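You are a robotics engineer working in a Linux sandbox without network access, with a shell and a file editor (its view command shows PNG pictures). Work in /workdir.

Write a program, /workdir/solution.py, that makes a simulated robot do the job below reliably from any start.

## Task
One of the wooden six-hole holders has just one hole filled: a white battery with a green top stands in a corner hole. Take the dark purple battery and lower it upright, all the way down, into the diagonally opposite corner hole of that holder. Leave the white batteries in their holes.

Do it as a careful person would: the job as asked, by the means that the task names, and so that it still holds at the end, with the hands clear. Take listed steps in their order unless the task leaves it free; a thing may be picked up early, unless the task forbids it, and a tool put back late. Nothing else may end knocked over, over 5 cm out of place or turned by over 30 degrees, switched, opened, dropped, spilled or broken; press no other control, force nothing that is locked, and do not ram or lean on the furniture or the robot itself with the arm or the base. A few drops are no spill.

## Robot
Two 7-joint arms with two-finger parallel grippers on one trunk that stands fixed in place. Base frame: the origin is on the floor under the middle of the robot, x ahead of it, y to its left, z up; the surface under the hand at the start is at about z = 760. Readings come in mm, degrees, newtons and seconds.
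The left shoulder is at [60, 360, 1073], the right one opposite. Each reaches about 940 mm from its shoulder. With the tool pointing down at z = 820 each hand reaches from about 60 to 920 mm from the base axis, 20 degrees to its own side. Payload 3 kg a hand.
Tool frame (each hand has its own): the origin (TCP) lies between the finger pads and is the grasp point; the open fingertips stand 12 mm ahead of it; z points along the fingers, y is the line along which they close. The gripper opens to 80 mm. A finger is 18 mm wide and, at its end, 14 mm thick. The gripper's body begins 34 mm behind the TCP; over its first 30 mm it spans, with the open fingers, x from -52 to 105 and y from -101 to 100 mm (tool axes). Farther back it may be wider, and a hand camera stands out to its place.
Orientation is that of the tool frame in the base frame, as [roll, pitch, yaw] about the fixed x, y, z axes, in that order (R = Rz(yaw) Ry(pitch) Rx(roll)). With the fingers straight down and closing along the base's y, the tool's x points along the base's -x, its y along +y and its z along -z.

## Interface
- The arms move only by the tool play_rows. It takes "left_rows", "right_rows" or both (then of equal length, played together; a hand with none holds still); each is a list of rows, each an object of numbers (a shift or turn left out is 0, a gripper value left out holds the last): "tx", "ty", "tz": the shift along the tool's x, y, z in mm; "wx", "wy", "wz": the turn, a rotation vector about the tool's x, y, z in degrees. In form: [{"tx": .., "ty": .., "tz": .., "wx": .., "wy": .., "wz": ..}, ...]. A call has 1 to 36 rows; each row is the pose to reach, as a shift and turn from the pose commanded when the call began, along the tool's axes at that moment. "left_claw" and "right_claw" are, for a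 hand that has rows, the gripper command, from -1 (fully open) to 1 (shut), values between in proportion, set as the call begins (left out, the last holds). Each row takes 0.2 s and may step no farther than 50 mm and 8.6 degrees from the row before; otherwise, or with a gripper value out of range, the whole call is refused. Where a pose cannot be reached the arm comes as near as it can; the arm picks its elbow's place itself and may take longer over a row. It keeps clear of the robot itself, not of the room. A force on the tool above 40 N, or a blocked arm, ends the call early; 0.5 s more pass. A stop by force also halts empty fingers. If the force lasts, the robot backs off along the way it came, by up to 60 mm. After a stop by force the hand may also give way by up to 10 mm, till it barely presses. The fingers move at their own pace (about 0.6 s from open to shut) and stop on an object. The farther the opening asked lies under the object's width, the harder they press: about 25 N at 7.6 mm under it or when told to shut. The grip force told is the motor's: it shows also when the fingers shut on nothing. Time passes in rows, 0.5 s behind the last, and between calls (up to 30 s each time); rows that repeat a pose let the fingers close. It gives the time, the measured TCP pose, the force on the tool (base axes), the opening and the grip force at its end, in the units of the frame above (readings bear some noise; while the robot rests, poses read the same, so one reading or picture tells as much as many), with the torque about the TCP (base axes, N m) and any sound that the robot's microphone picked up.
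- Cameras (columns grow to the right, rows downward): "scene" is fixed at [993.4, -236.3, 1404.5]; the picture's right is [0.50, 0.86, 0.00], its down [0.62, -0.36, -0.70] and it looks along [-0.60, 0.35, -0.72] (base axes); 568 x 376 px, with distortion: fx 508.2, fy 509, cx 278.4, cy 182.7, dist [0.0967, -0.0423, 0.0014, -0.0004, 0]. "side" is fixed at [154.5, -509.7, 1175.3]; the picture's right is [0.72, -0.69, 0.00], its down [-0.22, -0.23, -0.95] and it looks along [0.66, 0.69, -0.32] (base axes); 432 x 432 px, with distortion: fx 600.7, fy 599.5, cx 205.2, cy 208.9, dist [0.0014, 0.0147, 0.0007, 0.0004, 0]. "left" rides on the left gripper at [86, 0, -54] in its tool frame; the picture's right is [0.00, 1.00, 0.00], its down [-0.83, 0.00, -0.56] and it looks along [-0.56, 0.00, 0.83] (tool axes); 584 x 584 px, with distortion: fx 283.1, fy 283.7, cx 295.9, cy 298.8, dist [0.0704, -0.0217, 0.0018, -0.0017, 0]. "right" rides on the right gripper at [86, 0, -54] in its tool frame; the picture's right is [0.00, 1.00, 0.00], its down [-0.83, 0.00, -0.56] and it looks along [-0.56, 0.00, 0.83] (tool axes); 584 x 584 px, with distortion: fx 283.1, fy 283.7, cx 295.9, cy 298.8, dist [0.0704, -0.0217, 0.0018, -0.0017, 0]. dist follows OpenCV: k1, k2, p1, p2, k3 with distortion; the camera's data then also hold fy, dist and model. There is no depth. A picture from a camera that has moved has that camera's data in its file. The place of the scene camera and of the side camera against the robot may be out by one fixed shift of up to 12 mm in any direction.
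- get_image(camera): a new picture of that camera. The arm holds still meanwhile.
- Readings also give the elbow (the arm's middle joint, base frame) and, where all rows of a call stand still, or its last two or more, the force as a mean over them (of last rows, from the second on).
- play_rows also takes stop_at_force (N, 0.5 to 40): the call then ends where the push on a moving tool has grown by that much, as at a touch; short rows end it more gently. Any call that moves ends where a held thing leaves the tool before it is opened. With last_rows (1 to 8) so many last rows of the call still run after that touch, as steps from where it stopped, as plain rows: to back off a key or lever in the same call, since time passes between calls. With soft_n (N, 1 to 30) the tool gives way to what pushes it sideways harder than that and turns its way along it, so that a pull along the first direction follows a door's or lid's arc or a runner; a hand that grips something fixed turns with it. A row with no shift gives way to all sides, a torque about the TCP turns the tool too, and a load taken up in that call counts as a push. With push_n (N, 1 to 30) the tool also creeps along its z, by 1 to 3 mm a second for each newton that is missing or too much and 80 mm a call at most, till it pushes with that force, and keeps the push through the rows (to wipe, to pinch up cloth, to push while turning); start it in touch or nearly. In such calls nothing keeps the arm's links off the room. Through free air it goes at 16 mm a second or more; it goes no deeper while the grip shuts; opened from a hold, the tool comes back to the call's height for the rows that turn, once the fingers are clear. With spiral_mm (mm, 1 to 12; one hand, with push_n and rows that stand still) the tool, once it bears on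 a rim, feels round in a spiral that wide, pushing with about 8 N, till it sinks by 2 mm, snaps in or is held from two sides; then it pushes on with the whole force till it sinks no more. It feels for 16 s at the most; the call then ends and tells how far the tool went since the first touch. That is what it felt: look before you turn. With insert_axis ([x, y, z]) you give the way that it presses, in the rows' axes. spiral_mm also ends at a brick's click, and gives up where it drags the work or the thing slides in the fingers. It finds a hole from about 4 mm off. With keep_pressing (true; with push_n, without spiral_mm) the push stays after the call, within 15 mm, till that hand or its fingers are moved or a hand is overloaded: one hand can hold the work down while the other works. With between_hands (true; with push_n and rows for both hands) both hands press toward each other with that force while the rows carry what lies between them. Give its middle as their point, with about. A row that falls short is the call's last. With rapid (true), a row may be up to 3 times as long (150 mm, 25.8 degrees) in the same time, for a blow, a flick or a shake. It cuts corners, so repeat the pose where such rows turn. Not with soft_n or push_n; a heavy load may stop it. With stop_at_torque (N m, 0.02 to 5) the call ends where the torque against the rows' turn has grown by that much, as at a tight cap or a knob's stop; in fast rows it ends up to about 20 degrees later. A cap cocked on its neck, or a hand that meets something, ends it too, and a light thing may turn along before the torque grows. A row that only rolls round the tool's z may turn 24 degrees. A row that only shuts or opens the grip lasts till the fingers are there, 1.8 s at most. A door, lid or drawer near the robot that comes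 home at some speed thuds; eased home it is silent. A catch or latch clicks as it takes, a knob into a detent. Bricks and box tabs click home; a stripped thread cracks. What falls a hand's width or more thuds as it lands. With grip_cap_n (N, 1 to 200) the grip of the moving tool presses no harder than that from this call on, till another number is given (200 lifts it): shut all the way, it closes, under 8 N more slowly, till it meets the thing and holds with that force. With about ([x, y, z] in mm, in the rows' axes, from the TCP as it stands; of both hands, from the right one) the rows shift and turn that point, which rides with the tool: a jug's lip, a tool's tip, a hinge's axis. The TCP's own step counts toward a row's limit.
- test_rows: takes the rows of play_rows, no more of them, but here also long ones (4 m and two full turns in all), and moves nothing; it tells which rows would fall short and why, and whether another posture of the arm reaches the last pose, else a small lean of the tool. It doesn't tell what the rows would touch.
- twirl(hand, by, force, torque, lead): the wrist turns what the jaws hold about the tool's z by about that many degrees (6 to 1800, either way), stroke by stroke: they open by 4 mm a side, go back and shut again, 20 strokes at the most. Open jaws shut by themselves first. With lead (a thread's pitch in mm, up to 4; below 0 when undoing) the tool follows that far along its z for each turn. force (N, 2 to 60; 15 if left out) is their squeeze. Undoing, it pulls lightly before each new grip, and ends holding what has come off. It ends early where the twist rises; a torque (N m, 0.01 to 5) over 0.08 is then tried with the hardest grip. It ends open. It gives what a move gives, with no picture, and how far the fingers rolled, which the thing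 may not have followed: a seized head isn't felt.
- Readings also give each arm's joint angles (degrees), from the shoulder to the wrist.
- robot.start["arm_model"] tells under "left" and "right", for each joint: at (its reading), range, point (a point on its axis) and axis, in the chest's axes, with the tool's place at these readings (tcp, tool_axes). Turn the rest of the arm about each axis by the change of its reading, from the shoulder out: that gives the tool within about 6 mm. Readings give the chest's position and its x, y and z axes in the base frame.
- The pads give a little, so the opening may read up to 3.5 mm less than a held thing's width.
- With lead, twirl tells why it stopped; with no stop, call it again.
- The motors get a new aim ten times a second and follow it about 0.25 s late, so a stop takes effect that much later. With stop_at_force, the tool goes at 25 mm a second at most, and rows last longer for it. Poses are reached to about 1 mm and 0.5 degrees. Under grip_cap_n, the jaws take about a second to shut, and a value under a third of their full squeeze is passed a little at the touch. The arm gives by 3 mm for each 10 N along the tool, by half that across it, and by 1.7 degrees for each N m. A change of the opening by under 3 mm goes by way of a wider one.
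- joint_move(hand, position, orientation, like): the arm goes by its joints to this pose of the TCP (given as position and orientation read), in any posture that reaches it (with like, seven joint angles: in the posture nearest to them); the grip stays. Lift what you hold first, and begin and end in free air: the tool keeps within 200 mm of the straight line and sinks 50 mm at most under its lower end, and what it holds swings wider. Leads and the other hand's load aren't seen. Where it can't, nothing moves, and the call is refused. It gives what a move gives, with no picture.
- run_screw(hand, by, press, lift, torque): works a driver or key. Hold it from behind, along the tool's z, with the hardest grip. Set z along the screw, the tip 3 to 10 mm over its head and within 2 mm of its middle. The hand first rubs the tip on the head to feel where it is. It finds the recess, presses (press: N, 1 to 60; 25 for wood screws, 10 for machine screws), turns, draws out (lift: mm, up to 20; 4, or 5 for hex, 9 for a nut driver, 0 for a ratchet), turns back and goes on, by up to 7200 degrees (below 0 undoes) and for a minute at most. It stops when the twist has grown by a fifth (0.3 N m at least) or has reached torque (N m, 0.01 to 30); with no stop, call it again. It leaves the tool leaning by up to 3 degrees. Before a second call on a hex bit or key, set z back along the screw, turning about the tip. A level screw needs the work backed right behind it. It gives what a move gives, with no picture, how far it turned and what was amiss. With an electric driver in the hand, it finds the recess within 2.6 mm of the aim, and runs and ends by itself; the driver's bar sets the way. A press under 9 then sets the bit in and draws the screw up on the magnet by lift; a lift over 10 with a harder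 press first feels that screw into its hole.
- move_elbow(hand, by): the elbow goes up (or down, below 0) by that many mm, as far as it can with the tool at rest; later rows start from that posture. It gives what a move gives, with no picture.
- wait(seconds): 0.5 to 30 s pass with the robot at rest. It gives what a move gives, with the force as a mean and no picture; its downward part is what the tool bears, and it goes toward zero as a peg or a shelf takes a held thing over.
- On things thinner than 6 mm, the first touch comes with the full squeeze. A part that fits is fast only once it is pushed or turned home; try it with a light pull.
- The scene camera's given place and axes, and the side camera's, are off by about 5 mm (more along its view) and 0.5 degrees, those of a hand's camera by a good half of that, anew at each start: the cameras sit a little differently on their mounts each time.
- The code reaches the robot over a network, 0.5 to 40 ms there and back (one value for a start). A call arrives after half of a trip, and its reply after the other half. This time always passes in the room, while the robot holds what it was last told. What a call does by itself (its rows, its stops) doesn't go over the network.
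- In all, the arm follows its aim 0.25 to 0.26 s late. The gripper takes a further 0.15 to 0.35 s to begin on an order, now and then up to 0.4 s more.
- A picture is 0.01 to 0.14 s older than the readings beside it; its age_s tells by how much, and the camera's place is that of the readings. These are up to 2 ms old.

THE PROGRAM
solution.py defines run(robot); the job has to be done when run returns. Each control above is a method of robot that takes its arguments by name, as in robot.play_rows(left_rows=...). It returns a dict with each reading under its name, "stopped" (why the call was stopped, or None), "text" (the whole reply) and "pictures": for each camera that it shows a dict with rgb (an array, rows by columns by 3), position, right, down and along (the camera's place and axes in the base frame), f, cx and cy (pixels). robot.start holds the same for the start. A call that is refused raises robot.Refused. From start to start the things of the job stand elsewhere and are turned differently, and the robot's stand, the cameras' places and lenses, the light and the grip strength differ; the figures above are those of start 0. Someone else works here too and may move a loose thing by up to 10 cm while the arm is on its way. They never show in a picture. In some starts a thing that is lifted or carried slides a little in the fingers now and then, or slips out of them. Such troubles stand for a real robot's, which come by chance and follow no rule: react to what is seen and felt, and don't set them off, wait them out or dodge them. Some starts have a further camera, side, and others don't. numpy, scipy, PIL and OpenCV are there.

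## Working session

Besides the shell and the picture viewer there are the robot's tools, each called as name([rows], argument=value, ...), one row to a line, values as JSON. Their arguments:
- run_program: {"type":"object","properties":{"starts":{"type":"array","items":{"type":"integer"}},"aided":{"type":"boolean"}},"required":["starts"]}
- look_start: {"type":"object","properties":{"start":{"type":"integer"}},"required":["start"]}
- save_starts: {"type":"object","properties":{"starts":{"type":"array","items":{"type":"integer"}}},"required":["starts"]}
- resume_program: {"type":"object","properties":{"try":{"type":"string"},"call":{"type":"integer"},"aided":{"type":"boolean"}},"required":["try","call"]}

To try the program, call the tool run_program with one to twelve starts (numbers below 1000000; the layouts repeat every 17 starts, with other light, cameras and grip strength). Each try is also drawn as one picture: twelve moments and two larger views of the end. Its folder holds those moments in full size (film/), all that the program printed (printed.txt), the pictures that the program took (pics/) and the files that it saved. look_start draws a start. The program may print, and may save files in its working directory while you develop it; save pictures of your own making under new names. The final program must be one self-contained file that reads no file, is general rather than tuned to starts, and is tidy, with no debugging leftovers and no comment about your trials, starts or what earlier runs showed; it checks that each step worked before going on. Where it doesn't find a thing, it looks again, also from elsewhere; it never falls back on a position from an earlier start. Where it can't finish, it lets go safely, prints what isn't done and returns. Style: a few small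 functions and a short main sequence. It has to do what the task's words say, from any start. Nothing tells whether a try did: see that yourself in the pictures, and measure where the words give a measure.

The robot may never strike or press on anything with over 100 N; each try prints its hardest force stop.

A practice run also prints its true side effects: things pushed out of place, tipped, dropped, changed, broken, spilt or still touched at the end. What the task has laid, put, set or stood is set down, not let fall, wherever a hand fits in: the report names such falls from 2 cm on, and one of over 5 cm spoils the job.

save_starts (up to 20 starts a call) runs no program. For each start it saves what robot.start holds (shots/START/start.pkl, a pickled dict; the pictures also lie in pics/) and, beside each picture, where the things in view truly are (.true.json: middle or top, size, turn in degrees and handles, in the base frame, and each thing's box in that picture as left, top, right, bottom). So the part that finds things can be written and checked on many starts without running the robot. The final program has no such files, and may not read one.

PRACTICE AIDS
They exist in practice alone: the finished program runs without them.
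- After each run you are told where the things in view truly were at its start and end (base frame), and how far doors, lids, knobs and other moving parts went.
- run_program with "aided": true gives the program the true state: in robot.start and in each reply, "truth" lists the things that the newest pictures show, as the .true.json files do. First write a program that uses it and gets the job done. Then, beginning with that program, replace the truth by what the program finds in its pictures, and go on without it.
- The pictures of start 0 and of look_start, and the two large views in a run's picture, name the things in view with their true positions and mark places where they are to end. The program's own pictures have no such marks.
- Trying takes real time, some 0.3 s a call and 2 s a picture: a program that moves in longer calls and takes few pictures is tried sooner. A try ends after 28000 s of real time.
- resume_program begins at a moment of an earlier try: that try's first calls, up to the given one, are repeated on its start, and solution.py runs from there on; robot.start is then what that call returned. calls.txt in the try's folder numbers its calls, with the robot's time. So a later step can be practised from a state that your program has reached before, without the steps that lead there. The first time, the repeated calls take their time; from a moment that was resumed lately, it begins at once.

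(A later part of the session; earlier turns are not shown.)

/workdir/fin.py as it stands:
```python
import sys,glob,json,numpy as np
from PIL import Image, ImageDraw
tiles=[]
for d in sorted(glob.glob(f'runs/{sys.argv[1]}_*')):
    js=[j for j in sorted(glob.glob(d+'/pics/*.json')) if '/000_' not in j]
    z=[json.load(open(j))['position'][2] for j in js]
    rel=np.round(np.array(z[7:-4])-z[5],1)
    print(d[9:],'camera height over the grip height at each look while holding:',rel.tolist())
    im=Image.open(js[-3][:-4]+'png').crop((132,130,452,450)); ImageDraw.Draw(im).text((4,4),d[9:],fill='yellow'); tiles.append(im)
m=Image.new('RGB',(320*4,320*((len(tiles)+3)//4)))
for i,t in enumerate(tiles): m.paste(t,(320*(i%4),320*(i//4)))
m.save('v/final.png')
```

run_program(starts=[600001,600019,600037,600055,600073,600091,600109,600127,600145,600163,600181,600199])

```text
start 600001: the program ran to its end; ended at 70 s after 49 calls; force stops 0; side effects: none; picture: runs/025_start600001/film.png
truly, at the start (base frame, mm): alkaline battery middle [728.0, -58.0, 816.0], turned -90.0 degrees; wooden battery holder front right hole top [712.0, -70.0, 763.0], turned -90.0 degrees; torch head middle [490.0, -300.0, 821.0], turned -90.0 degrees; torch button middle [478.0, -300.0, 786.0], slid to -0.0 (shut 0.0, open 2.0); pocket torch middle [490.0, -300.0, 785.0], turned -90.0 degrees; tester button middle [511.0, 295.0, 781.0], slid to -0.0 (shut 0.0, open 2.0); tester first spring contact middle [501.0, 335.0, 787.0], slid to -0.0 (shut 0.0, open 4.0); fourth label right end middle [527.0, -201.0, 760.0], turned to -0.0 degrees (shut -150.0, open 150.0); first label left end middle [567.0, 198.0, 760.0], turned to -0.0 degrees (shut -150.0, open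 150.0); battery tester middle [515.0, 315.0, 777.0], turned -90.0 degrees; paper label middle [527.0, -178.0, 760.0], turned -90.0 degrees; rechargeable battery middle [490.0, -380.0, 788.0], turned 10.0 degrees; paper label middle [567.0, 176.0, 760.0], turned -90.0 degrees; fourth label left end middle [527.0, -156.0, 760.0], turned to -0.0 degrees (shut -150.0, open 150.0); first label right end middle [567.0, 153.0, 760.0], turned to -0.0 degrees (shut -150.0, open 150.0); charger fourth spring contact middle [628.0, 405.0, 793.0], slid to -0.0 (shut 0.0, open 4.0)
truly, at the end (base frame, mm): alkaline battery middle [712.0, -71.0, 788.0], turned -91.0 degrees; wooden battery holder front right hole top [711.0, -71.0, 763.0], turned -90.0 degrees; torch head middle [490.0, -300.0, 821.0], turned -90.0 degrees; tester first spring contact middle [501.0, 335.0, 787.0], slid to -0.0 (shut 0.0, open 4.0); rechargeable battery middle [490.0, -380.0, 788.0], turned 10.0 degrees; rechargeable battery middle [490.0, -410.0, 788.0], turned 80.0 degrees; torch button middle [478.0, -300.0, 786.0], slid to -0.0 (shut 0.0, open 2.0); tester button middle [511.0, 295.0, 781.0], slid to -0.0 (shut 0.0, open 2.0); rechargeable battery middle [490.0, -440.0, 788.0], turned 150.0 degrees; pocket torch middle [490.0, -300.0, 785.0], turned -90.0 degrees; battery tester middle [515.0, 315.0, 777.0], turned -90.0 degrees; zinc carbon battery middle [495.0, 408.0, 770.0], turned 90.0 degrees; rechargeables rack middle [505.0, -410.0, 775.0], turned -90.0 degrees; small wooden box middle [495.0, 430.0, 776.0], turned -90.0 degrees; zinc carbon battery middle [495.0, 430.0, 770.0], turned -90.0 degrees; charger start button middle [594.0, 405.0, 787.0], slid to -0.0 (shut 0.0, open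 2.0)
truly, parts that move: torch button slides from 0 (shut) to 2 (open) mm: -0 at the start, -0 to -0 on the way, -0 at the end; tester button slides from 0 (shut) to 2 (open) mm: -0 at the start, -0 to -0 on the way, -0 at the end; tester first spring contact slides from 0 (shut) to 4 (open) mm: -0 at the start, -0 to -0 on the way, -0 at the end; fourth label right end turns from -150 (shut) to 150 (open) degrees: -0 at the start, -0 to -0 on the way, -0 at the end; first label left end turns from -150 (shut) to 150 (open) degrees: -0 at the start, -0 to -0 on the way, -0 at the end; fourth label left end turns from -150 (shut) to 150 (open) degrees: -0 at the start, -0 to -0 on the way, -0 at the end; first label right end turns from -150 (shut) to 150 (open) degrees: -0 at the start, -0 to -0 on the way, -0 at the end; charger fourth spring contact slides from 0 (shut) to 4 (open) mm: -0 at the start, -0 to -0 on the way, -0 at the end
Done: the purple battery is seated in the corner opposite the green-topped one.

start 600019: the program ran to its end; ended at 68 s after 45 calls; force stops 0; side effects: none; picture: runs/025_start600019/film.png
truly, at the start (base frame, mm): alkaline battery middle [689.0, 37.0, 816.0], turned -90.0 degrees; wooden battery holder front right hole top [673.0, 25.0, 763.0], turned -90.0 degrees; torch head middle [490.0, -250.0, 821.0], turned -90.0 degrees; fourth label right end middle [527.0, -151.0, 760.0], turned to -0.0 degrees (shut -150.0, open 150.0); square wooden frame middle [724.0, -123.0, 761.0], turned -90.0 degrees; paper label middle [527.0, -128.0, 760.0], turned -90.0 degrees; fourth label left end middle [527.0, -106.0, 760.0], turned to -0.0 degrees (shut -150.0, open 150.0); pocket torch middle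 [490.0, -250.0, 785.0], turned -90.0 degrees; motor rig first spring contact middle [654.0, -342.0, 775.0], slid to -0.0 (shut 0.0, open 4.0); third label right end middle [524.0, -33.0, 760.0], turned to -0.0 degrees (shut -150.0, open 150.0); paper label middle [524.0, -10.0, 760.0], turned -90.0 degrees; rechargeable battery middle [490.0, -330.0, 788.0], turned 10.0 degrees; first label left end middle [567.0, 248.0, 760.0], turned to -0.0 degrees (shut -150.0, open 150.0); paper label middle [567.0, 226.0, 760.0], turned -90.0 degrees; first label right end middle [567.0, 203.0, 760.0], turned to -0.0 degrees (shut -150.0, open 150.0); third label left end middle [524.0, 12.0, 760.0], turned to -0.0 degrees (shut -150.0, open 150.0)
truly, at the end (base frame, mm): alkaline battery middle [673.0, 25.0, 788.0], turned -90.0 degrees; wooden battery holder front right hole top [673.0, 25.0, 763.0], turned -90.0 degrees; torch head middle [490.0, -250.0, 821.0], turned -90.0 degrees; rechargeable battery middle [490.0, -360.0, 788.0], turned 80.0 degrees; rechargeable battery middle [490.0, -330.0, 788.0], turned 10.0 degrees; rechargeable battery middle [490.0, -390.0, 788.0], turned 150.0 degrees; tester first spring contact middle [501.0, 385.0, 787.0], slid to -0.0 (shut 0.0, open 4.0); tester button middle [511.0, 345.0, 781.0], slid to -0.0 (shut 0.0, open 2.0); rechargeables rack middle [505.0, -360.0, 775.0], turned -90.0 degrees; battery tester middle [515.0, 365.0, 777.0], turned -90.0 degrees; torch button middle [478.0, -250.0, 786.0], slid to -0.0 (shut 0.0, open 2.0); pocket torch middle [490.0, -250.0, 785.0], turned -90.0 degrees; zinc carbon battery middle [495.0, 458.0, 770.0], turned 90.0 degrees; charger start button middle [594.0, 455.0, 787.0],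 slid to -0.0 (shut 0.0, open 2.0); small wooden box middle [495.0, 480.0, 776.0], turned -90.0 degrees; zinc carbon battery middle [495.0, 480.0, 770.0], turned -90.0 degrees
truly, parts that move: fourth label right end turns from -150 (shut) to 150 (open) degrees: -0 at the start, -0 to -0 on the way, -0 at the end; fourth label left end turns from -150 (shut) to 150 (open) degrees: -0 at the start, -0 to -0 on the way, -0 at the end; motor rig first spring contact slides from 0 (shut) to 4 (open) mm: -0 at the start, -0 to -0 on the way, -0 at the end; third label right end turns from -150 (shut) to 150 (open) degrees: -0 at the start, -0 to -0 on the way, -0 at the end; first label left end turns from -150 (shut) to 150 (open) degrees: -0 at the start, -0 to -0 on the way, -0 at the end; first label right end turns from -150 (shut) to 150 (open) degrees: -0 at the start, -0 to -0 on the way, -0 at the end; third label left end turns from -150 (shut) to 150 (open) degrees: -0 at the start, -0 to -0 on the way, -0 at the end; tester button slides from 0 (shut) to 2 (open) mm: -0 at the start, -0 to -0 on the way, -0 at the end
Done: the purple battery is seated in the corner opposite the green-topped one.

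start 600037: the program ran to its end; ended at 78 s after 57 calls; force stops 0; side effects: none; picture: runs/025_start600037/film.png
truly, at the start (base frame, mm): alkaline battery middle [728.0, 206.0, 816.0], turned -90.0 degrees; wooden battery holder front right hole top [712.0, 194.0, 763.0], turned -90.0 degrees; tester first spring contact middle [501.0, 385.0, 787.0], slid to -0.0 (shut 0.0, open 4.0); recycling tub lid middle [510.0, 610.0, 841.0], turned -90.0 degrees; zinc carbon battery middle [495.0, 458.0, 770.0], turned 90.0 degrees; tester button middle [511.0, 345.0, 781.0], slid to -0.0 (shut 0.0, open 2.0); charger start button middle [594.0, 455.0, 787.0], slid to -0.0 (shut 0.0, open 2.0); small wooden box middle [495.0, 480.0, 776.0], turned -90.0 degrees; zinc carbon battery middle [495.0, 480.0, 770.0], turned -90.0 degrees; battery tester middle [515.0, 365.0, 777.0], turned -90.0 degrees; zinc carbon battery middle [495.0, 502.0, 770.0], turned -90.0 degrees; torch head middle [490.0, -250.0, 821.0], turned -90.0 degrees; paper label middle [527.0, -128.0, 760.0], turned -90.0 degrees; fourth label left end middle [527.0, -106.0, 760.0], turned to -0.0 degrees (shut -150.0, open 150.0); battery recycling tub middle [510.0, 610.0, 801.0], turned -90.0 degrees; fourth label right end middle [527.0, -151.0, 760.0], turned to -0.0 degrees (shut -150.0, open 150.0)
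truly, at the end (base frame, mm): alkaline battery middle [713.0, 195.0, 788.0], turned -90.0 degrees; wooden battery holder front right hole top [713.0, 194.0, 763.0], turned -90.0 degrees; torch head middle [490.0, -250.0, 821.0], turned -90.0 degrees; rechargeable battery middle [490.0, -360.0, 788.0], turned 80.0 degrees; tester first spring contact middle [501.0, 385.0, 787.0], slid to -0.0 (shut 0.0, open 4.0); rechargeable battery middle [490.0, -330.0, 788.0], turned 10.0 degrees; rechargeable battery middle [490.0, -390.0, 788.0], turned 150.0 degrees; tester button middle [511.0, 345.0, 781.0], slid to -0.0 (shut 0.0, open 2.0); rechargeables rack middle [505.0, -360.0, 775.0], turned -90.0 degrees; battery tester middle [515.0, 365.0, 777.0], turned -90.0 degrees; torch button middle [478.0, -250.0, 786.0], slid to -0.0 (shut 0.0, open 2.0); pocket torch middle [490.0, -250.0, 785.0], turned -90.0 degrees; zinc carbon battery middle [495.0, 458.0, 770.0], turned 90.0 degrees; charger start button middle [594.0, 455.0, 787.0], slid to -0.0 (shut 0.0, open 2.0); small wooden box middle [495.0, 480.0, 776.0], turned -90.0 degrees; zinc carbon battery middle [495.0, 480.0, 770.0], turned -90.0 degrees
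truly, parts that move: tester first spring contact slides from 0 (shut) to 4 (open) mm: -0 at the start, -0 to -0 on the way, -0 at the end; tester button slides from 0 (shut) to 2 (open) mm: -0 at the start, -0 to -0 on the way, -0 at the end; charger start button slides from 0 (shut) to 2 (open) mm: -0 at the start, -0 to -0 on the way, -0 at the end; fourth label left end turns from -150 (shut) to 150 (open) degrees: -0 at the start, -0 to -0 on the way, -0 at the end; fourth label right end turns from -150 (shut) to 150 (open) degrees: -0 at the start, -0 to -0 on the way, -0 at the end; first label left end turns from -150 (shut) to 150 (open) degrees: -0 at the start, -0 to -0 on the way, -0 at the end; first label right end turns from -150 (shut) to 150 (open) degrees: -0 at the start, -0 to -0 on the way, -0 at the end; second label left end turns from -150 (shut) to 150 (open) degrees: -0 at the start, -0 to -0 on the way, -0 at the end
Done: the purple battery is seated in the corner opposite the green-topped one.

start 600055: the program ran to its end; ended at 62 s after 39 calls; force stops 0; side effects: none; picture: runs/025_start600055/film.png
truly, at the start (base frame, mm): alkaline battery middle [821.0, -63.0, 816.0], turned -90.0 degrees; wooden battery holder front right hole top [805.0, -75.0, 763.0], turned -90.0 degrees; torch head middle [490.0, -350.0, 821.0], turned -90.0 degrees; torch button middle [478.0, -350.0, 786.0], slid to -0.0 (shut 0.0, open 2.0); pocket torch middle [490.0, -350.0, 785.0], turned -90.0 degrees; rechargeable battery middle [490.0, -430.0, 788.0], turned 10.0 degrees; fourth label right end middle [527.0, -251.0, 760.0], turned to -0.0 degrees (shut -150.0, open 150.0); paper label middle [527.0, -228.0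, 760.0], turned -90.0 degrees; charger fourth spring contact middle [628.0, 355.0, 793.0], slid to -0.0 (shut 0.0, open 4.0); fourth label left end middle [527.0, -206.0, 760.0], turned to -0.0 degrees (shut -150.0, open 150.0); charger start button middle [594.0, 355.0, 787.0], slid to -0.0 (shut 0.0, open 2.0); rechargeable battery middle [490.0, -460.0, 788.0], turned 80.0 degrees; tester button middle [511.0, 245.0, 781.0], slid to -0.0 (shut 0.0, open 2.0); charger third spring contact middle [628.0, 385.0, 793.0], slid to -0.0 (shut 0.0, open 4.0); tester first spring contact middle [501.0, 285.0, 787.0], slid to -0.0 (shut 0.0, open 4.0); battery tester middle [515.0, 265.0, 777.0], turned -90.0 degrees
truly, at the end (base frame, mm): alkaline battery middle [805.0, -75.0, 788.0], turned -90.0 degrees; wooden battery holder front right hole top [805.0, -75.0, 763.0], turned -90.0 degrees; torch head middle [490.0, -350.0, 821.0], turned -90.0 degrees; recycling tub lid middle [510.0, 510.0, 841.0], turned -90.0 degrees; torch button middle [478.0, -350.0, 786.0], slid to -0.0 (shut 0.0, open 2.0); pocket torch middle [490.0, -350.0, 785.0], turned -90.0 degrees; rechargeable battery middle [490.0, -430.0, 788.0], turned 10.0 degrees; tester first spring contact middle [501.0, 285.0, 787.0], slid to -0.0 (shut 0.0, open 4.0); rechargeable battery middle [490.0, -460.0, 788.0], turned 80.0 degrees; small wooden box middle [495.0, 380.0, 776.0], turned -90.0 degrees; zinc carbon battery middle [495.0, 358.0, 770.0], turned 90.0 degrees; zinc carbon battery middle [495.0, 380.0, 770.0], turned -90.0 degrees; zinc carbon battery middle [495.0, 402.0, 770.0], turned -90.0 degrees; charger start button middle [594.0, 355.0, 787.0], slid to -0.0 (shut 0.0, open 2.0);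 rechargeable battery middle [490.0, -490.0, 788.0], turned 150.0 degrees; tester button middle [511.0, 245.0, 781.0], slid to -0.0 (shut 0.0, open 2.0)
truly, parts that move: torch button slides from 0 (shut) to 2 (open) mm: -0 at the start, -0 to -0 on the way, -0 at the end; fourth label right end turns from -150 (shut) to 150 (open) degrees: -0 at the start, -0 to -0 on the way, -0 at the end; charger fourth spring contact slides from 0 (shut) to 4 (open) mm: -0 at the start, -0 to -0 on the way, -0 at the end; fourth label left end turns from -150 (shut) to 150 (open) degrees: -0 at the start, -0 to -0 on the way, -0 at the end; charger start button slides from 0 (shut) to 2 (open) mm: -0 at the start, -0 to -0 on the way, -0 at the end; tester button slides from 0 (shut) to 2 (open) mm: -0 at the start, -0 to -0 on the way, -0 at the end; charger third spring contact slides from 0 (shut) to 4 (open) mm: -0 at the start, -0 to -0 on the way, -0 at the end; tester first spring contact slides from 0 (shut) to 4 (open) mm: -0 at the start, -0 to -0 on the way, -0 at the end
Done: the purple battery is seated in the corner opposite the green-topped one.

start 600073: the program ran to its end; ended at 65 s after 45 calls; force stops 0; side effects: none; picture: runs/025_start600073/film.png
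truly, at the start (base frame, mm): alkaline battery middle [834.0, -63.0, 816.0], turned -90.0 degrees; wooden battery holder front right hole top [818.0, -75.0, 763.0], turned -90.0 degrees; torch head middle [540.0, -350.0, 821.0], turned -90.0 degrees; torch button middle [528.0, -350.0, 786.0], slid to -0.0 (shut 0.0, open 2.0); pocket torch middle [540.0, -350.0, 785.0], turned -90.0 degrees; rechargeable battery middle [540.0, -430.0, 788.0], turned 10.0 degrees; fourth label right end middle [577.0, -251.0, 760.0], turned to -0.0 degrees (shut -150.0, open 150.0); tester first spring contact middle [551.0, 285.0, 787.0], slid to -0.0 (shut 0.0, open 4.0); paper label middle [577.0, -228.0, 760.0], turned -90.0 degrees; tester button middle [561.0, 245.0, 781.0], slid to -0.0 (shut 0.0, open 2.0); fourth label left end middle [577.0, -206.0, 760.0], turned to -0.0 degrees (shut -150.0, open 150.0); rechargeable battery middle [540.0, -460.0, 788.0], turned 80.0 degrees; battery tester middle [565.0, 265.0, 777.0], turned -90.0 degrees; rechargeables rack middle [555.0, -460.0, 775.0], turned -90.0 degrees; rechargeable battery middle [540.0, -490.0, 788.0], turned 150.0 degrees; third label right end middle [574.0, -133.0, 760.0], turned to -0.0 degrees (shut -150.0, open 150.0)
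truly, at the end (base frame, mm): alkaline battery middle [818.0, -76.0, 788.0], turned -91.0 degrees; wooden battery holder front right hole top [818.0, -76.0, 763.0], turned -90.0 degrees; torch head middle [540.0, -350.0, 821.0], turned -90.0 degrees; recycling tub lid middle [560.0, 510.0, 841.0], turned -90.0 degrees; torch button middle [528.0, -350.0, 786.0], slid to -0.0 (shut 0.0, open 2.0); pocket torch middle [540.0, -350.0, 785.0], turned -90.0 degrees; rechargeable battery middle [540.0, -430.0, 788.0], turned 10.0 degrees; tester first spring contact middle [551.0, 285.0, 787.0], slid to -0.0 (shut 0.0, open 4.0); small wooden box middle [545.0, 380.0, 776.0], turned -90.0 degrees; zinc carbon battery middle [545.0, 358.0, 770.0], turned 90.0 degrees; rechargeable battery middle [540.0, -460.0, 788.0], turned 80.0 degrees; zinc carbon battery middle [545.0, 380.0, 770.0], turned -90.0 degrees; zinc carbon battery middle [545.0, 402.0, 770.0], turned -90.0 degrees; rechargeable battery middle [540.0, -490.0, 788.0], turned 150.0 degrees; tester button middle [561.0, 245.0, 781.0], slid to -0.0 (shut 0.0, open 2.0); rechargeables rack middle [555.0, -460.0, 775.0], turned -90.0 degrees
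truly, parts that move: torch button slides from 0 (shut) to 2 (open) mm: -0 at the start, -0 to -0 on the way, -0 at the end; fourth label right end turns from -150 (shut) to 150 (open) degrees: -0 at the start, -0 to -0 on the way, -0 at the end; tester first spring contact slides from 0 (shut) to 4 (open) mm: -0 at the start, -0 to -0 on the way, -0 at the end; tester button slides from 0 (shut) to 2 (open) mm: -0 at the start, -0 to -0 on the way, -0 at the end; fourth label left end turns from -150 (shut) to 150 (open) degrees: -0 at the start, -0 to -0 on the way, -0 at the end; third label right end turns from -150 (shut) to 150 (open) degrees: -0 at the start, -0 to -0 on the way, -0 at the end; third label left end turns from -150 (shut) to 150 (open) degrees: -0 at the start, -0 to -0 on the way, -0 at the end; second label right end turns from -150 (shut) to 150 (open) degrees: -0 at the start, -0 to -0 on the way, -0 at the end
Done: the purple battery is seated in the corner opposite the green-topped one.

start 600091: the program ran to its end; ended at 62 s after 41 calls; force stops 0; side effects: none; picture: runs/025_start600091/film.png
truly, at the start (base frame, mm): alkaline battery middle [688.0, 37.0, 816.0], turned -90.0 degrees; wooden battery holder front right hole top [672.0, 25.0, 763.0], turned -90.0 degrees; torch head middle [490.0, -250.0, 821.0], turned -90.0 degrees; torch button middle [478.0, -250.0, 786.0], slid to -0.0 (shut 0.0, open 2.0); fourth label right end middle [527.0, -151.0, 760.0], turned to -0.0 degrees (shut -150.0, open 150.0); pocket torch middle [490.0, -250.0, 785.0], turned -90.0 degrees; paper label middle [527.0, -128.0, 760.0], turned -90.0 degrees; fourth label left end middle [527.0, -106.0, 760.0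], turned to -0.0 degrees (shut -150.0, open 150.0); rechargeable battery middle [490.0, -330.0, 788.0], turned 10.0 degrees; third label right end middle [524.0, -33.0, 760.0], turned to -0.0 degrees (shut -150.0, open 150.0); rechargeable battery middle [490.0, -360.0, 788.0], turned 80.0 degrees; paper label middle [524.0, -10.0, 760.0], turned -90.0 degrees; square wooden frame middle [724.0, -123.0, 761.0], turned -90.0 degrees; motor rig first spring contact middle [654.0, -342.0, 775.0], slid to -0.0 (shut 0.0, open 4.0); rechargeables rack middle [505.0, -360.0, 775.0], turned -90.0 degrees; third label left end middle [524.0, 12.0, 760.0], turned to -0.0 degrees (shut -150.0, open 150.0)
truly, at the end (base frame, mm): alkaline battery middle [672.0, 24.0, 788.0], turned -90.0 degrees; wooden battery holder front right hole top [672.0, 24.0, 763.0], turned -90.0 degrees; torch head middle [490.0, -250.0, 821.0], turned -90.0 degrees; rechargeable battery middle [490.0, -360.0, 788.0], turned 80.0 degrees; rechargeable battery middle [490.0, -330.0, 788.0], turned 10.0 degrees; rechargeable battery middle [490.0, -390.0, 788.0], turned 150.0 degrees; tester button middle [511.0, 345.0, 781.0], slid to -0.0 (shut 0.0, open 2.0); battery tester middle [515.0, 365.0, 777.0], turned -90.0 degrees; rechargeables rack middle [505.0, -360.0, 775.0], turned -90.0 degrees; torch button middle [478.0, -250.0, 786.0], slid to -0.0 (shut 0.0, open 2.0); pocket torch middle [490.0, -250.0, 785.0], turned -90.0 degrees; charger start button middle [594.0, 455.0, 787.0], slid to -0.0 (shut 0.0, open 2.0); small wooden box middle [495.0, 480.0, 776.0], turned -90.0 degrees; zinc carbon battery middle [495.0, 480.0, 770.0], turned -90.0 degrees; charger fourth spring contact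 middle [628.0, 455.0, 793.0], slid to -0.0 (shut 0.0, open 4.0); zinc carbon battery middle [495.0, 502.0, 770.0], turned -90.0 degrees
truly, parts that move: torch button slides from 0 (shut) to 2 (open) mm: -0 at the start, -0 to -0 on the way, -0 at the end; fourth label right end turns from -150 (shut) to 150 (open) degrees: -0 at the start, -0 to -0 on the way, -0 at the end; fourth label left end turns from -150 (shut) to 150 (open) degrees: -0 at the start, -0 to -0 on the way, -0 at the end; third label right end turns from -150 (shut) to 150 (open) degrees: -0 at the start, -0 to -0 on the way, -0 at the end; motor rig first spring contact slides from 0 (shut) to 4 (open) mm: -0 at the start, -0 to -0 on the way, -0 at the end; third label left end turns from -150 (shut) to 150 (open) degrees: -0 at the start, -0 to -0 on the way, -0 at the end; tester button slides from 0 (shut) to 2 (open) mm: -0 at the start, -0 to -0 on the way, -0 at the end; tester first spring contact slides from 0 (shut) to 4 (open) mm: -0 at the start, -0 to -0 on the way, -0 at the end
Done: the purple battery is seated in the corner opposite the green-topped one.

start 600109: the program ran to its end; ended at 82 s after 61 calls; force stops 0; side effects: none; picture: runs/025_start600109/film.png
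truly, at the start (base frame, mm): alkaline battery middle [728.0, 166.0, 816.0], turned -90.0 degrees; wooden battery holder front right hole top [712.0, 154.0, 763.0], turned -90.0 degrees; recycling tub lid middle [510.0, 560.0, 841.0], turned -90.0 degrees; tester first spring contact middle [501.0, 335.0, 787.0], slid to -0.0 (shut 0.0, open 4.0); zinc carbon battery middle [495.0, 408.0, 770.0], turned 90.0 degrees; small wooden box middle [495.0, 430.0, 776.0], turned -90.0 degrees; zinc carbon battery middle [495.0, 430.0, 770.0], turned -90.0 degrees; zinc carbon battery middle [495.0, 452.0, 770.0], turned -90.0 degrees; charger start button middle [594.0, 405.0, 787.0], slid to -0.0 (shut 0.0, open 2.0); tester button middle [511.0, 295.0, 781.0], slid to -0.0 (shut 0.0, open 2.0); battery tester middle [515.0, 315.0, 777.0], turned -90.0 degrees; square wooden frame middle [724.0, -173.0, 761.0], turned -90.0 degrees; battery recycling tub middle [510.0, 560.0, 801.0], turned -90.0 degrees; fourth label left end middle [527.0, -156.0, 760.0], turned to -0.0 degrees (shut -150.0, open 150.0); charger first spring contact middle [628.0, 495.0, 793.0], slid to -0.0 (shut 0.0, open 4.0); paper label middle [527.0, -178.0, 760.0], turned -90.0 degrees
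truly, at the end (base frame, mm): alkaline battery middle [712.0, 155.0, 788.0], turned -90.0 degrees; wooden battery holder front right hole top [712.0, 154.0, 763.0], turned -90.0 degrees; torch head middle [490.0, -300.0, 821.0], turned -90.0 degrees; rechargeable battery middle [490.0, -380.0, 788.0], turned 10.0 degrees; tester first spring contact middle [501.0, 335.0, 787.0], slid to -0.0 (shut 0.0, open 4.0); rechargeable battery middle [490.0, -410.0, 788.0], turned 80.0 degrees; torch button middle [478.0, -300.0, 786.0], slid to -0.0 (shut 0.0, open 2.0); rechargeable battery middle [490.0, -440.0, 788.0], turned 150.0 degrees; pocket torch middle [490.0, -300.0, 785.0], turned -90.0 degrees; tester button middle [511.0, 295.0, 781.0], slid to -0.0 (shut 0.0, open 2.0); rechargeables rack middle [505.0, -410.0, 775.0], turned -90.0 degrees; battery tester middle [515.0, 315.0, 777.0], turned -90.0 degrees; small wooden box middle [495.0, 430.0, 776.0], turned -90.0 degrees; recycling tub lid middle [510.0, 560.0, 841.0], turned -90.0 degrees; zinc carbon battery middle [495.0, 430.0, 770.0], turned -90.0 degrees; charger start button middle [594.0, 405.0, 787.0], slid to -0.0 (shut 0.0, open 2.0)
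truly, parts that move: tester first spring contact slides from 0 (shut) to 4 (open) mm: -0 at the start, -0 to -0 on the way, -0 at the end; charger start button slides from 0 (shut) to 2 (open) mm: -0 at the start, -0 to -0 on the way, -0 at the end; tester button slides from 0 (shut) to 2 (open) mm: -0 at the start, -0 to -0 on the way, -0 at the end; fourth label left end turns from -150 (shut) to 150 (open) degrees: -0 at the start, -0 to -0 on the way, -0 at the end; charger first spring contact slides from 0 (shut) to 4 (open) mm: -0 at the start, -0 to -0 on the way, -0 at the end; first label left end turns from -150 (shut) to 150 (open) degrees: -0 at the start, -0 to -0 on the way, -0 at the end; first label right end turns from -150 (shut) to 150 (open) degrees: -0 at the start, -0 to -0 on the way, -0 at the end; second label left end turns from -150 (shut) to 150 (open) degrees: -0 at the start, -0 to -0 on the way, -0 at the end
Done: the purple battery is seated in the corner opposite the green-topped one.

start 600127: the program ran to its end; ended at 69 s after 47 calls; force stops 0; side effects: none; picture: runs/025_start600127/film.png
truly, at the start (base frame, mm): alkaline battery middle [849.0, -63.0, 816.0], turned -90.0 degrees; wooden battery holder front right hole top [833.0, -75.0, 763.0], turned -90.0 degrees; torch head middle [490.0, -350.0, 821.0], turned -90.0 degrees; torch button middle [478.0, -350.0, 786.0], slid to -0.0 (shut 0.0, open 2.0); pocket torch middle [490.0, -350.0, 785.0], turned -90.0 degrees; fourth label right end middle [527.0, -251.0, 760.0], turned to -0.0 degrees (shut -150.0, open 150.0); paper label middle [527.0, -228.0, 760.0], turned -90.0 degrees; charger fourth spring contact middle [628.0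, 355.0, 793.0], slid to -0.0 (shut 0.0, open 4.0); fourth label left end middle [527.0, -206.0, 760.0], turned to -0.0 degrees (shut -150.0, open 150.0); tester button middle [511.0, 245.0, 781.0], slid to -0.0 (shut 0.0, open 2.0); charger start button middle [594.0, 355.0, 787.0], slid to -0.0 (shut 0.0, open 2.0); tester first spring contact middle [501.0, 285.0, 787.0], slid to -0.0 (shut 0.0, open 4.0); first label left end middle [567.0, 148.0, 760.0], turned to -0.0 degrees (shut -150.0, open 150.0); rechargeable battery middle [490.0, -430.0, 788.0], turned 10.0 degrees; charger third spring contact middle [628.0, 385.0, 793.0], slid to -0.0 (shut 0.0, open 4.0); battery tester middle [515.0, 265.0, 777.0], turned -90.0 degrees
truly, at the end (base frame, mm): alkaline battery middle [834.0, -75.0, 788.0], turned -90.0 degrees; wooden battery holder front right hole top [833.0, -75.0, 763.0], turned -90.0 degrees; torch head middle [490.0, -350.0, 821.0], turned -90.0 degrees; recycling tub lid middle [510.0, 510.0, 841.0], turned -90.0 degrees; torch button middle [478.0, -350.0, 786.0], slid to -0.0 (shut 0.0, open 2.0); pocket torch middle [490.0, -350.0, 785.0], turned -90.0 degrees; rechargeable battery middle [490.0, -430.0, 788.0], turned 10.0 degrees; tester first spring contact middle [501.0, 285.0, 787.0], slid to -0.0 (shut 0.0, open 4.0); small wooden box middle [495.0, 380.0, 776.0], turned -90.0 degrees; rechargeable battery middle [490.0, -460.0, 788.0], turned 80.0 degrees; zinc carbon battery middle [495.0, 358.0, 770.0], turned 90.0 degrees; zinc carbon battery middle [495.0, 380.0, 770.0], turned -90.0 degrees; zinc carbon battery middle [495.0, 402.0, 770.0], turned -90.0 degrees; charger start button middle [594.0, 355.0, 787.0], slid to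 -0.0 (shut 0.0, open 2.0); rechargeable battery middle [490.0, -490.0, 788.0], turned 150.0 degrees; tester button middle [511.0, 245.0, 781.0], slid to -0.0 (shut 0.0, open 2.0)
truly, parts that move: torch button slides from 0 (shut) to 2 (open) mm: -0 at the start, -0 to -0 on the way, -0 at the end; fourth label right end turns from -150 (shut) to 150 (open) degrees: -0 at the start, -0 to -0 on the way, -0 at the end; charger fourth spring contact slides from 0 (shut) to 4 (open) mm: -0 at the start, -0 to -0 on the way, -0 at the end; fourth label left end turns from -150 (shut) to 150 (open) degrees: -0 at the start, -0 to -0 on the way, -0 at the end; tester button slides from 0 (shut) to 2 (open) mm: -0 at the start, -0 to -0 on the way, -0 at the end; charger start button slides from 0 (shut) to 2 (open) mm: -0 at the start, -0 to -0 on the way, -0 at the end; tester first spring contact slides from 0 (shut) to 4 (open) mm: -0 at the start, -0 to -0 on the way, -0 at the end; first label left end turns from -150 (shut) to 150 (open) degrees: -0 at the start, -0 to -0 on the way, -0 at the end
Done: the purple battery is seated in the corner opposite the green-topped one.

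start 600145: the program ran to its end; ended at 73 s after 53 calls; force stops 0; side effects: none; picture: runs/025_start600145/film.png
truly, at the start (base frame, mm): alkaline battery middle [728.0, 122.0, 816.0], turned -90.0 degrees; wooden battery holder front right hole top [712.0, 110.0, 763.0], turned -90.0 degrees; tester first spring contact middle [501.0, 335.0, 787.0], slid to -0.0 (shut 0.0, open 4.0); tester button middle [511.0, 295.0, 781.0], slid to -0.0 (shut 0.0, open 2.0); battery tester middle [515.0, 315.0, 777.0], turned -90.0 degrees; zinc carbon battery middle [495.0, 408.0, 770.0], turned 90.0 degrees; first label left end middle [567.0, 198.0, 760.0], turned to -0.0 degrees (shut -150.0, open 150.0); small wooden box middle [495.0, 430.0, 776.0], turned -90.0 degrees; zinc carbon battery middle [495.0, 430.0, 770.0], turned -90.0 degrees; paper label middle [567.0, 176.0, 760.0], turned -90.0 degrees; fourth label left end middle [527.0, -156.0, 760.0], turned to -0.0 degrees (shut -150.0, open 150.0); charger start button middle [594.0, 405.0, 787.0], slid to -0.0 (shut 0.0, open 2.0); square wooden frame middle [724.0, -173.0, 761.0], turned -90.0 degrees; third label right end middle [524.0, -83.0, 760.0], turned to -0.0 degrees (shut -150.0, open 150.0); paper label middle [527.0, -178.0, 760.0], turned -90.0 degrees; torch head middle [490.0, -300.0, 821.0], turned -90.0 degrees
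truly, at the end (base frame, mm): alkaline battery middle [713.0, 110.0, 788.0], turned -90.0 degrees; wooden battery holder front right hole top [713.0, 110.0, 763.0], turned -90.0 degrees; torch head middle [490.0, -300.0, 821.0], turned -90.0 degrees; tester first spring contact middle [501.0, 335.0, 787.0], slid to -0.0 (shut 0.0, open 4.0); rechargeable battery middle [490.0, -380.0, 788.0], turned 10.0 degrees; rechargeable battery middle [490.0, -410.0, 788.0], turned 80.0 degrees; torch button middle [478.0, -300.0, 786.0], slid to -0.0 (shut 0.0, open 2.0); rechargeable battery middle [490.0, -440.0, 788.0], turned 150.0 degrees; tester button middle [511.0, 295.0, 781.0], slid to -0.0 (shut 0.0, open 2.0); pocket torch middle [490.0, -300.0, 785.0], turned -90.0 degrees; battery tester middle [515.0, 315.0, 777.0], turned -90.0 degrees; zinc carbon battery middle [495.0, 408.0, 770.0], turned 90.0 degrees; rechargeables rack middle [505.0, -410.0, 775.0], turned -90.0 degrees; small wooden box middle [495.0, 430.0, 776.0], turned -90.0 degrees; zinc carbon battery middle [495.0, 430.0, 770.0], turned -90.0 degrees; recycling tub lid middle [510.0, 560.0, 841.0], turned -90.0 degrees
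truly, parts that move: tester first spring contact slides from 0 (shut) to 4 (open) mm: -0 at the start, -0 to -0 on the way, -0 at the end; tester button slides from 0 (shut) to 2 (open) mm: -0 at the start, -0 to -0 on the way, -0 at the end; first label left end turns from -150 (shut) to 150 (open) degrees: -0 at the start, -0 to -0 on the way, -0 at the end; fourth label left end turns from -150 (shut) to 150 (open) degrees: -0 at the start, -0 to -0 on the way, -0 at the end; charger start button slides from 0 (shut) to 2 (open) mm: -0 at the start, -0 to -0 on the way, -0 at the end; third label right end turns from -150 (shut) to 150 (open) degrees: -0 at the start, -0 to -0 on the way, -0 at the end; torch button slides from 0 (shut) to 2 (open) mm: -0 at the start, -0 to -0 on the way, -0 at the end; first label right end turns from -150 (shut) to 150 (open) degrees: -0 at the start, -0 to -0 on the way, -0 at the end
Done: the purple battery is seated in the corner opposite the green-topped one.

start 600163: the program ran to its end; ended at 63 s after 37 calls; force stops 0; side effects: none; picture: runs/025_start600163/film.png
truly, at the start (base frame, mm): alkaline battery middle [813.0, -63.0, 816.0], turned -90.0 degrees; wooden battery holder front right hole top [797.0, -75.0, 763.0], turned -90.0 degrees; tester button middle [511.0, 245.0, 781.0], slid to -0.0 (shut 0.0, open 2.0); tester first spring contact middle [501.0, 285.0, 787.0], slid to -0.0 (shut 0.0, open 4.0); battery tester middle [515.0, 265.0, 777.0], turned -90.0 degrees; torch head middle [490.0, -350.0, 821.0], turned -90.0 degrees; first label left end middle [567.0, 148.0, 760.0], turned to -0.0 degrees (shut -150.0, open 150.0); charger start button middle [594.0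, 355.0, 787.0], slid to -0.0 (shut 0.0, open 2.0); charger fourth spring contact middle [628.0, 355.0, 793.0], slid to -0.0 (shut 0.0, open 4.0); paper label middle [567.0, 126.0, 760.0], turned -90.0 degrees; first label right end middle [567.0, 103.0, 760.0], turned to -0.0 degrees (shut -150.0, open 150.0); charger third spring contact middle [628.0, 385.0, 793.0], slid to -0.0 (shut 0.0, open 4.0); zinc carbon battery middle [495.0, 358.0, 770.0], turned 90.0 degrees; pocket torch middle [490.0, -350.0, 785.0], turned -90.0 degrees; small wooden box middle [495.0, 380.0, 776.0], turned -90.0 degrees; zinc carbon battery middle [495.0, 380.0, 770.0], turned -90.0 degrees
truly, at the end (base frame, mm): alkaline battery middle [797.0, -75.0, 788.0], turned -90.0 degrees; wooden battery holder front right hole top [797.0, -75.0, 763.0], turned -90.0 degrees; torch head middle [490.0, -350.0, 821.0], turned -90.0 degrees; recycling tub lid middle [510.0, 510.0, 841.0], turned -90.0 degrees; torch button middle [478.0, -350.0, 786.0], slid to -0.0 (shut 0.0, open 2.0); pocket torch middle [490.0, -350.0, 785.0], turned -90.0 degrees; rechargeable battery middle [490.0, -430.0, 788.0], turned 10.0 degrees; tester first spring contact middle [501.0, 285.0, 787.0], slid to -0.0 (shut 0.0, open 4.0); small wooden box middle [495.0, 380.0, 776.0], turned -90.0 degrees; zinc carbon battery middle [495.0, 358.0, 770.0], turned 90.0 degrees; rechargeable battery middle [490.0, -460.0, 788.0], turned 80.0 degrees; zinc carbon battery middle [495.0, 380.0, 770.0], turned -90.0 degrees; zinc carbon battery middle [495.0, 402.0, 770.0], turned -90.0 degrees; charger start button middle [594.0, 355.0, 787.0], slid to -0.0 (shut 0.0, open 2.0); rechargeable battery middle [490.0,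 -490.0, 788.0], turned 150.0 degrees; tester button middle [511.0, 245.0, 781.0], slid to -0.0 (shut 0.0, open 2.0)
truly, parts that move: tester button slides from 0 (shut) to 2 (open) mm: -0 at the start, -0 to -0 on the way, -0 at the end; tester first spring contact slides from 0 (shut) to 4 (open) mm: -0 at the start, -0 to -0 on the way, -0 at the end; first label left end turns from -150 (shut) to 150 (open) degrees: -0 at the start, -0 to -0 on the way, -0 at the end; charger start button slides from 0 (shut) to 2 (open) mm: -0 at the start, -0 to -0 on the way, -0 at the end; charger fourth spring contact slides from 0 (shut) to 4 (open) mm: -0 at the start, -0 to -0 on the way, -0 at the end; first label right end turns from -150 (shut) to 150 (open) degrees: -0 at the start, -0 to -0 on the way, -0 at the end; charger third spring contact slides from 0 (shut) to 4 (open) mm: -0 at the start, -0 to -0 on the way, -0 at the end; fourth label right end turns from -150 (shut) to 150 (open) degrees: -0 at the start, -0 to -0 on the way, -0 at the end
Done: the purple battery is seated in the corner opposite the green-topped one.

start 600181: the program ran to its end; ended at 69 s after 45 calls; force stops 0; side effects: none; picture: runs/025_start600181/film.png
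truly, at the start (base frame, mm): alkaline battery middle [778.0, 62.0, 816.0], turned -90.0 degrees; wooden battery holder front right hole top [762.0, 50.0, 763.0], turned -90.0 degrees; torch head middle [540.0, -300.0, 821.0], turned -90.0 degrees; tester first spring contact middle [551.0, 335.0, 787.0], slid to -0.0 (shut 0.0, open 4.0); tester button middle [561.0, 295.0, 781.0], slid to -0.0 (shut 0.0, open 2.0); fourth label left end middle [577.0, -156.0, 760.0], turned to -0.0 degrees (shut -150.0, open 150.0); paper label middle [577.0, -178.0, 760.0], turned -90.0 degrees; fourth label right end middle [577.0, -201.0, 760.0], turned to -0.0 degrees (shut -150.0, open 150.0); battery tester middle [565.0, 315.0, 777.0], turned -90.0 degrees; third label right end middle [574.0, -83.0, 760.0], turned to -0.0 degrees (shut -150.0, open 150.0); paper label middle [574.0, -60.0, 760.0], turned -90.0 degrees; third label left end middle [574.0, -38.0, 760.0], turned to -0.0 degrees (shut -150.0, open 150.0); torch button middle [528.0, -300.0, 786.0], slid to -0.0 (shut 0.0, open 2.0); pocket torch middle [540.0, -300.0, 785.0], turned -90.0 degrees; zinc carbon battery middle [545.0, 408.0, 770.0], turned 90.0 degrees; long wooden template middle [596.0, 0.0, 761.0], turned -90.0 degrees
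truly, at the end (base frame, mm): alkaline battery middle [762.0, 52.0, 788.0], turned -89.0 degrees; wooden battery holder front right hole top [761.0, 51.0, 763.0], turned -91.0 degrees; torch head middle [540.0, -300.0, 821.0], turned -90.0 degrees; rechargeable battery middle [540.0, -380.0, 788.0], turned 10.0 degrees; tester first spring contact middle [551.0, 335.0, 787.0], slid to -0.0 (shut 0.0, open 4.0); rechargeable battery middle [540.0, -410.0, 788.0], turned 80.0 degrees; torch button middle [528.0, -300.0, 786.0], slid to -0.0 (shut 0.0, open 2.0); rechargeable battery middle [540.0, -440.0, 788.0], turned 150.0 degrees; pocket torch middle [540.0, -300.0, 785.0], turned -90.0 degrees; tester button middle [561.0, 295.0, 781.0], slid to -0.0 (shut 0.0, open 2.0); rechargeables rack middle [555.0, -410.0, 775.0], turned -90.0 degrees; battery tester middle [565.0, 315.0, 777.0], turned -90.0 degrees; small wooden box middle [545.0, 430.0, 776.0], turned -90.0 degrees; zinc carbon battery middle [545.0, 430.0, 770.0], turned -90.0 degrees; recycling tub lid middle [560.0, 560.0, 841.0], turned -90.0 degrees; zinc carbon battery middle [545.0, 452.0, 770.0], turned -90.0 degrees
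truly, parts that move: tester first spring contact slides from 0 (shut) to 4 (open) mm: -0 at the start, -0 to -0 on the way, -0 at the end; tester button slides from 0 (shut) to 2 (open) mm: -0 at the start, -0 to -0 on the way, -0 at the end; fourth label left end turns from -150 (shut) to 150 (open) degrees: -0 at the start, -0 to -0 on the way, -0 at the end; fourth label right end turns from -150 (shut) to 150 (open) degrees: -0 at the start, -0 to -0 on the way, -0 at the end; third label right end turns from -150 (shut) to 150 (open) degrees: -0 at the start, -0 to -0 on the way, -0 at the end; third label left end turns from -150 (shut) to 150 (open) degrees: -0 at the start, -0 to -0 on the way, -0 at the end; torch button slides from 0 (shut) to 2 (open) mm: -0 at the start, -0 to -0 on the way, -0 at the end; first label left end turns from -150 (shut) to 150 (open) degrees: -0 at the start, -0 to -0 on the way, -0 at the end
Done: the purple battery is seated in the corner opposite the green-topped one.

start 600199: the program ran to its end; ended at 73 s after 48 calls; force stops 0; side effects: none; picture: runs/025_start600199/film.png
truly, at the start (base frame, mm): alkaline battery middle [878.0, -13.0, 816.0], turned -90.0 degrees; wooden battery holder front right hole top [862.0, -25.0, 763.0], turned -90.0 degrees; torch head middle [540.0, -300.0, 821.0], turned -90.0 degrees; tester button middle [561.0, 295.0, 781.0], slid to -0.0 (shut 0.0, open 2.0); paper label middle [617.0, 176.0, 760.0], turned -90.0 degrees; first label right end middle [617.0, 154.0, 760.0], turned to -0.0 degrees (shut -150.0, open 150.0); first label left end middle [617.0, 198.0, 760.0], turned to -0.0 degrees (shut -150.0, open 150.0); second label left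 end middle [574.0, 82.0, 760.0], turned to -0.0 degrees (shut -150.0, open 150.0); paper label middle [574.0, 60.0, 760.0], turned -90.0 degrees; tester first spring contact middle [551.0, 335.0, 787.0], slid to -0.0 (shut 0.0, open 4.0); battery tester middle [565.0, 315.0, 777.0], turned -90.0 degrees; second label right end middle [574.0, 38.0, 760.0], turned to -0.0 degrees (shut -150.0, open 150.0); pocket torch middle [540.0, -300.0, 785.0], turned -90.0 degrees; fourth label right end middle [577.0, -201.0, 760.0], turned to -0.0 degrees (shut -150.0, open 150.0); paper label middle [577.0, -178.0, 760.0], turned -90.0 degrees; long wooden template middle [596.0, 0.0, 761.0], turned -90.0 degrees
truly, at the end (base frame, mm): alkaline battery middle [863.0, -25.0, 788.0], turned -90.0 degrees; wooden battery holder front right hole top [863.0, -26.0, 763.0], turned -89.0 degrees; torch head middle [540.0, -300.0, 821.0], turned -90.0 degrees; rechargeable battery middle [540.0, -380.0, 788.0], turned 10.0 degrees; tester first spring contact middle [551.0, 335.0, 787.0], slid to -0.0 (shut 0.0, open 4.0); rechargeable battery middle [540.0, -410.0, 788.0], turned 80.0 degrees; torch button middle [528.0, -300.0, 786.0], slid to -0.0 (shut 0.0, open 2.0); rechargeable battery middle [540.0, -440.0, 788.0], turned 150.0 degrees; pocket torch middle [540.0, -300.0, 785.0], turned -90.0 degrees; tester button middle [561.0, 295.0, 781.0], slid to -0.0 (shut 0.0, open 2.0); zinc carbon battery middle [545.0, 408.0, 770.0], turned 90.0 degrees; rechargeables rack middle [555.0, -410.0, 775.0], turned -90.0 degrees; battery tester middle [565.0, 315.0, 777.0], turned -90.0 degrees; small wooden box middle [545.0, 430.0, 776.0], turned -90.0 degrees; zinc carbon battery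 middle [545.0, 430.0, 770.0], turned -90.0 degrees; recycling tub lid middle [560.0, 560.0, 841.0], turned -90.0 degrees
truly, parts that move: tester button slides from 0 (shut) to 2 (open) mm: -0 at the start, -0 to -0 on the way, -0 at the end; first label right end turns from -150 (shut) to 150 (open) degrees: -0 at the start, -0 to -0 on the way, -0 at the end; first label left end turns from -150 (shut) to 150 (open) degrees: -0 at the start, -0 to -0 on the way, -0 at the end; second label left end turns from -150 (shut) to 150 (open) degrees: -0 at the start, -0 to -0 on the way, -0 at the end; tester first spring contact slides from 0 (shut) to 4 (open) mm: -0 at the start, -0 to -0 on the way, -0 at the end; second label right end turns from -150 (shut) to 150 (open) degrees: -0 at the start, -0 to -0 on the way, -0 at the end; fourth label right end turns from -150 (shut) to 150 (open) degrees: -0 at the start, -0 to -0 on the way, -0 at the end; fourth label left end turns from -150 (shut) to 150 (open) degrees: -0 at the start, -0 to -0 on the way, -0 at the end
Done: the purple battery is seated in the corner opposite the green-topped one.
```

```bash
cd /workdir && cmp core.py solution.py && echo same && python fin.py 025; ls
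```

```text
same
start600001 camera height over the grip height at each look while holding: [5.8, 5.0, 5.7, 5.7, 0.0, 5.7, 0.0, 5.2, -27.6]
start600019 camera height over the grip height at each look while holding: [6.0, 5.6, 5.5, 5.0, 5.1, 5.9, -27.4]
start600037 camera height over the grip height at each look while holding: [5.6, 5.9, 5.8, 5.4, 5.2, 6.1, -1.0, 5.7, 4.5, -0.5, 6.7, 4.5, -28.0]
start600055 camera height over the grip height at each look while holding: [5.8, 4.7, 5.2, -27.8]
start600073 camera height over the grip height at each look while holding: [5.5, 5.5, 5.2, 6.3, 5.6, 6.7, -26.7]
start600091 camera height over the grip height at each look while holding: [5.3, 6.0, 4.8, 4.5, -27.7]
start600109 camera height over the grip height at each look while holding: [4.9, 5.9, 4.6, 5.5, 5.8, 5.8, -0.5, 5.6, 5.4, 6.3, 4.8, -0.3, 5.4, 6.5, -27.3]
start600127 camera height over the grip height at each look while holding: [6.2, 5.4, 6.3, 6.1, -0.4, 6.2, 6.6, -26.8]
start600145 camera height over the grip height at each look while holding: [5.5, 6.4, 6.2, 4.9, 5.6, 5.4, -0.2, 4.2, 5.5, 6.4, -27.7]
start600163 camera height over the grip height at each look while holding: [5.9, 6.1, -27.5]
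start600181 camera height over the grip height at each look while holding: [5.8, 6.0, 0.3, 5.4, -0.2, 5.3, -27.4]
start600199 camera height over the grip height at each look while holding: [5.1, 5.9, 5.1, 5.2, 5.1, -0.3, 5.3, -27.7]
bias.py
brief.py
c21.py
c24.py
cols.pkl
core.py
core_v1.py
core_v2.py
core_v3.py
core_v4.py
core_v5.py
core_v5a.py
core_v6.py
data.py
dbg.py
exp.py
explore1.py
fin.py
g1.py
g2.py
g3.py
hold.py
j1.py
j2.py
kin.py
m1.py
m2.py
per.py
pics
r2.py
rep.py
runs
scen.py
scen2.py
scen3.py
sets.pkl
shots
sl1.py
solution.py
start0
stress.py
summ.py
t1.out
t1.py
t2.py
t3.py
t4.py
t5.py
t6.py
t7.py
t8.py
t9.py
tp.py
trk.py
util.py
v
```

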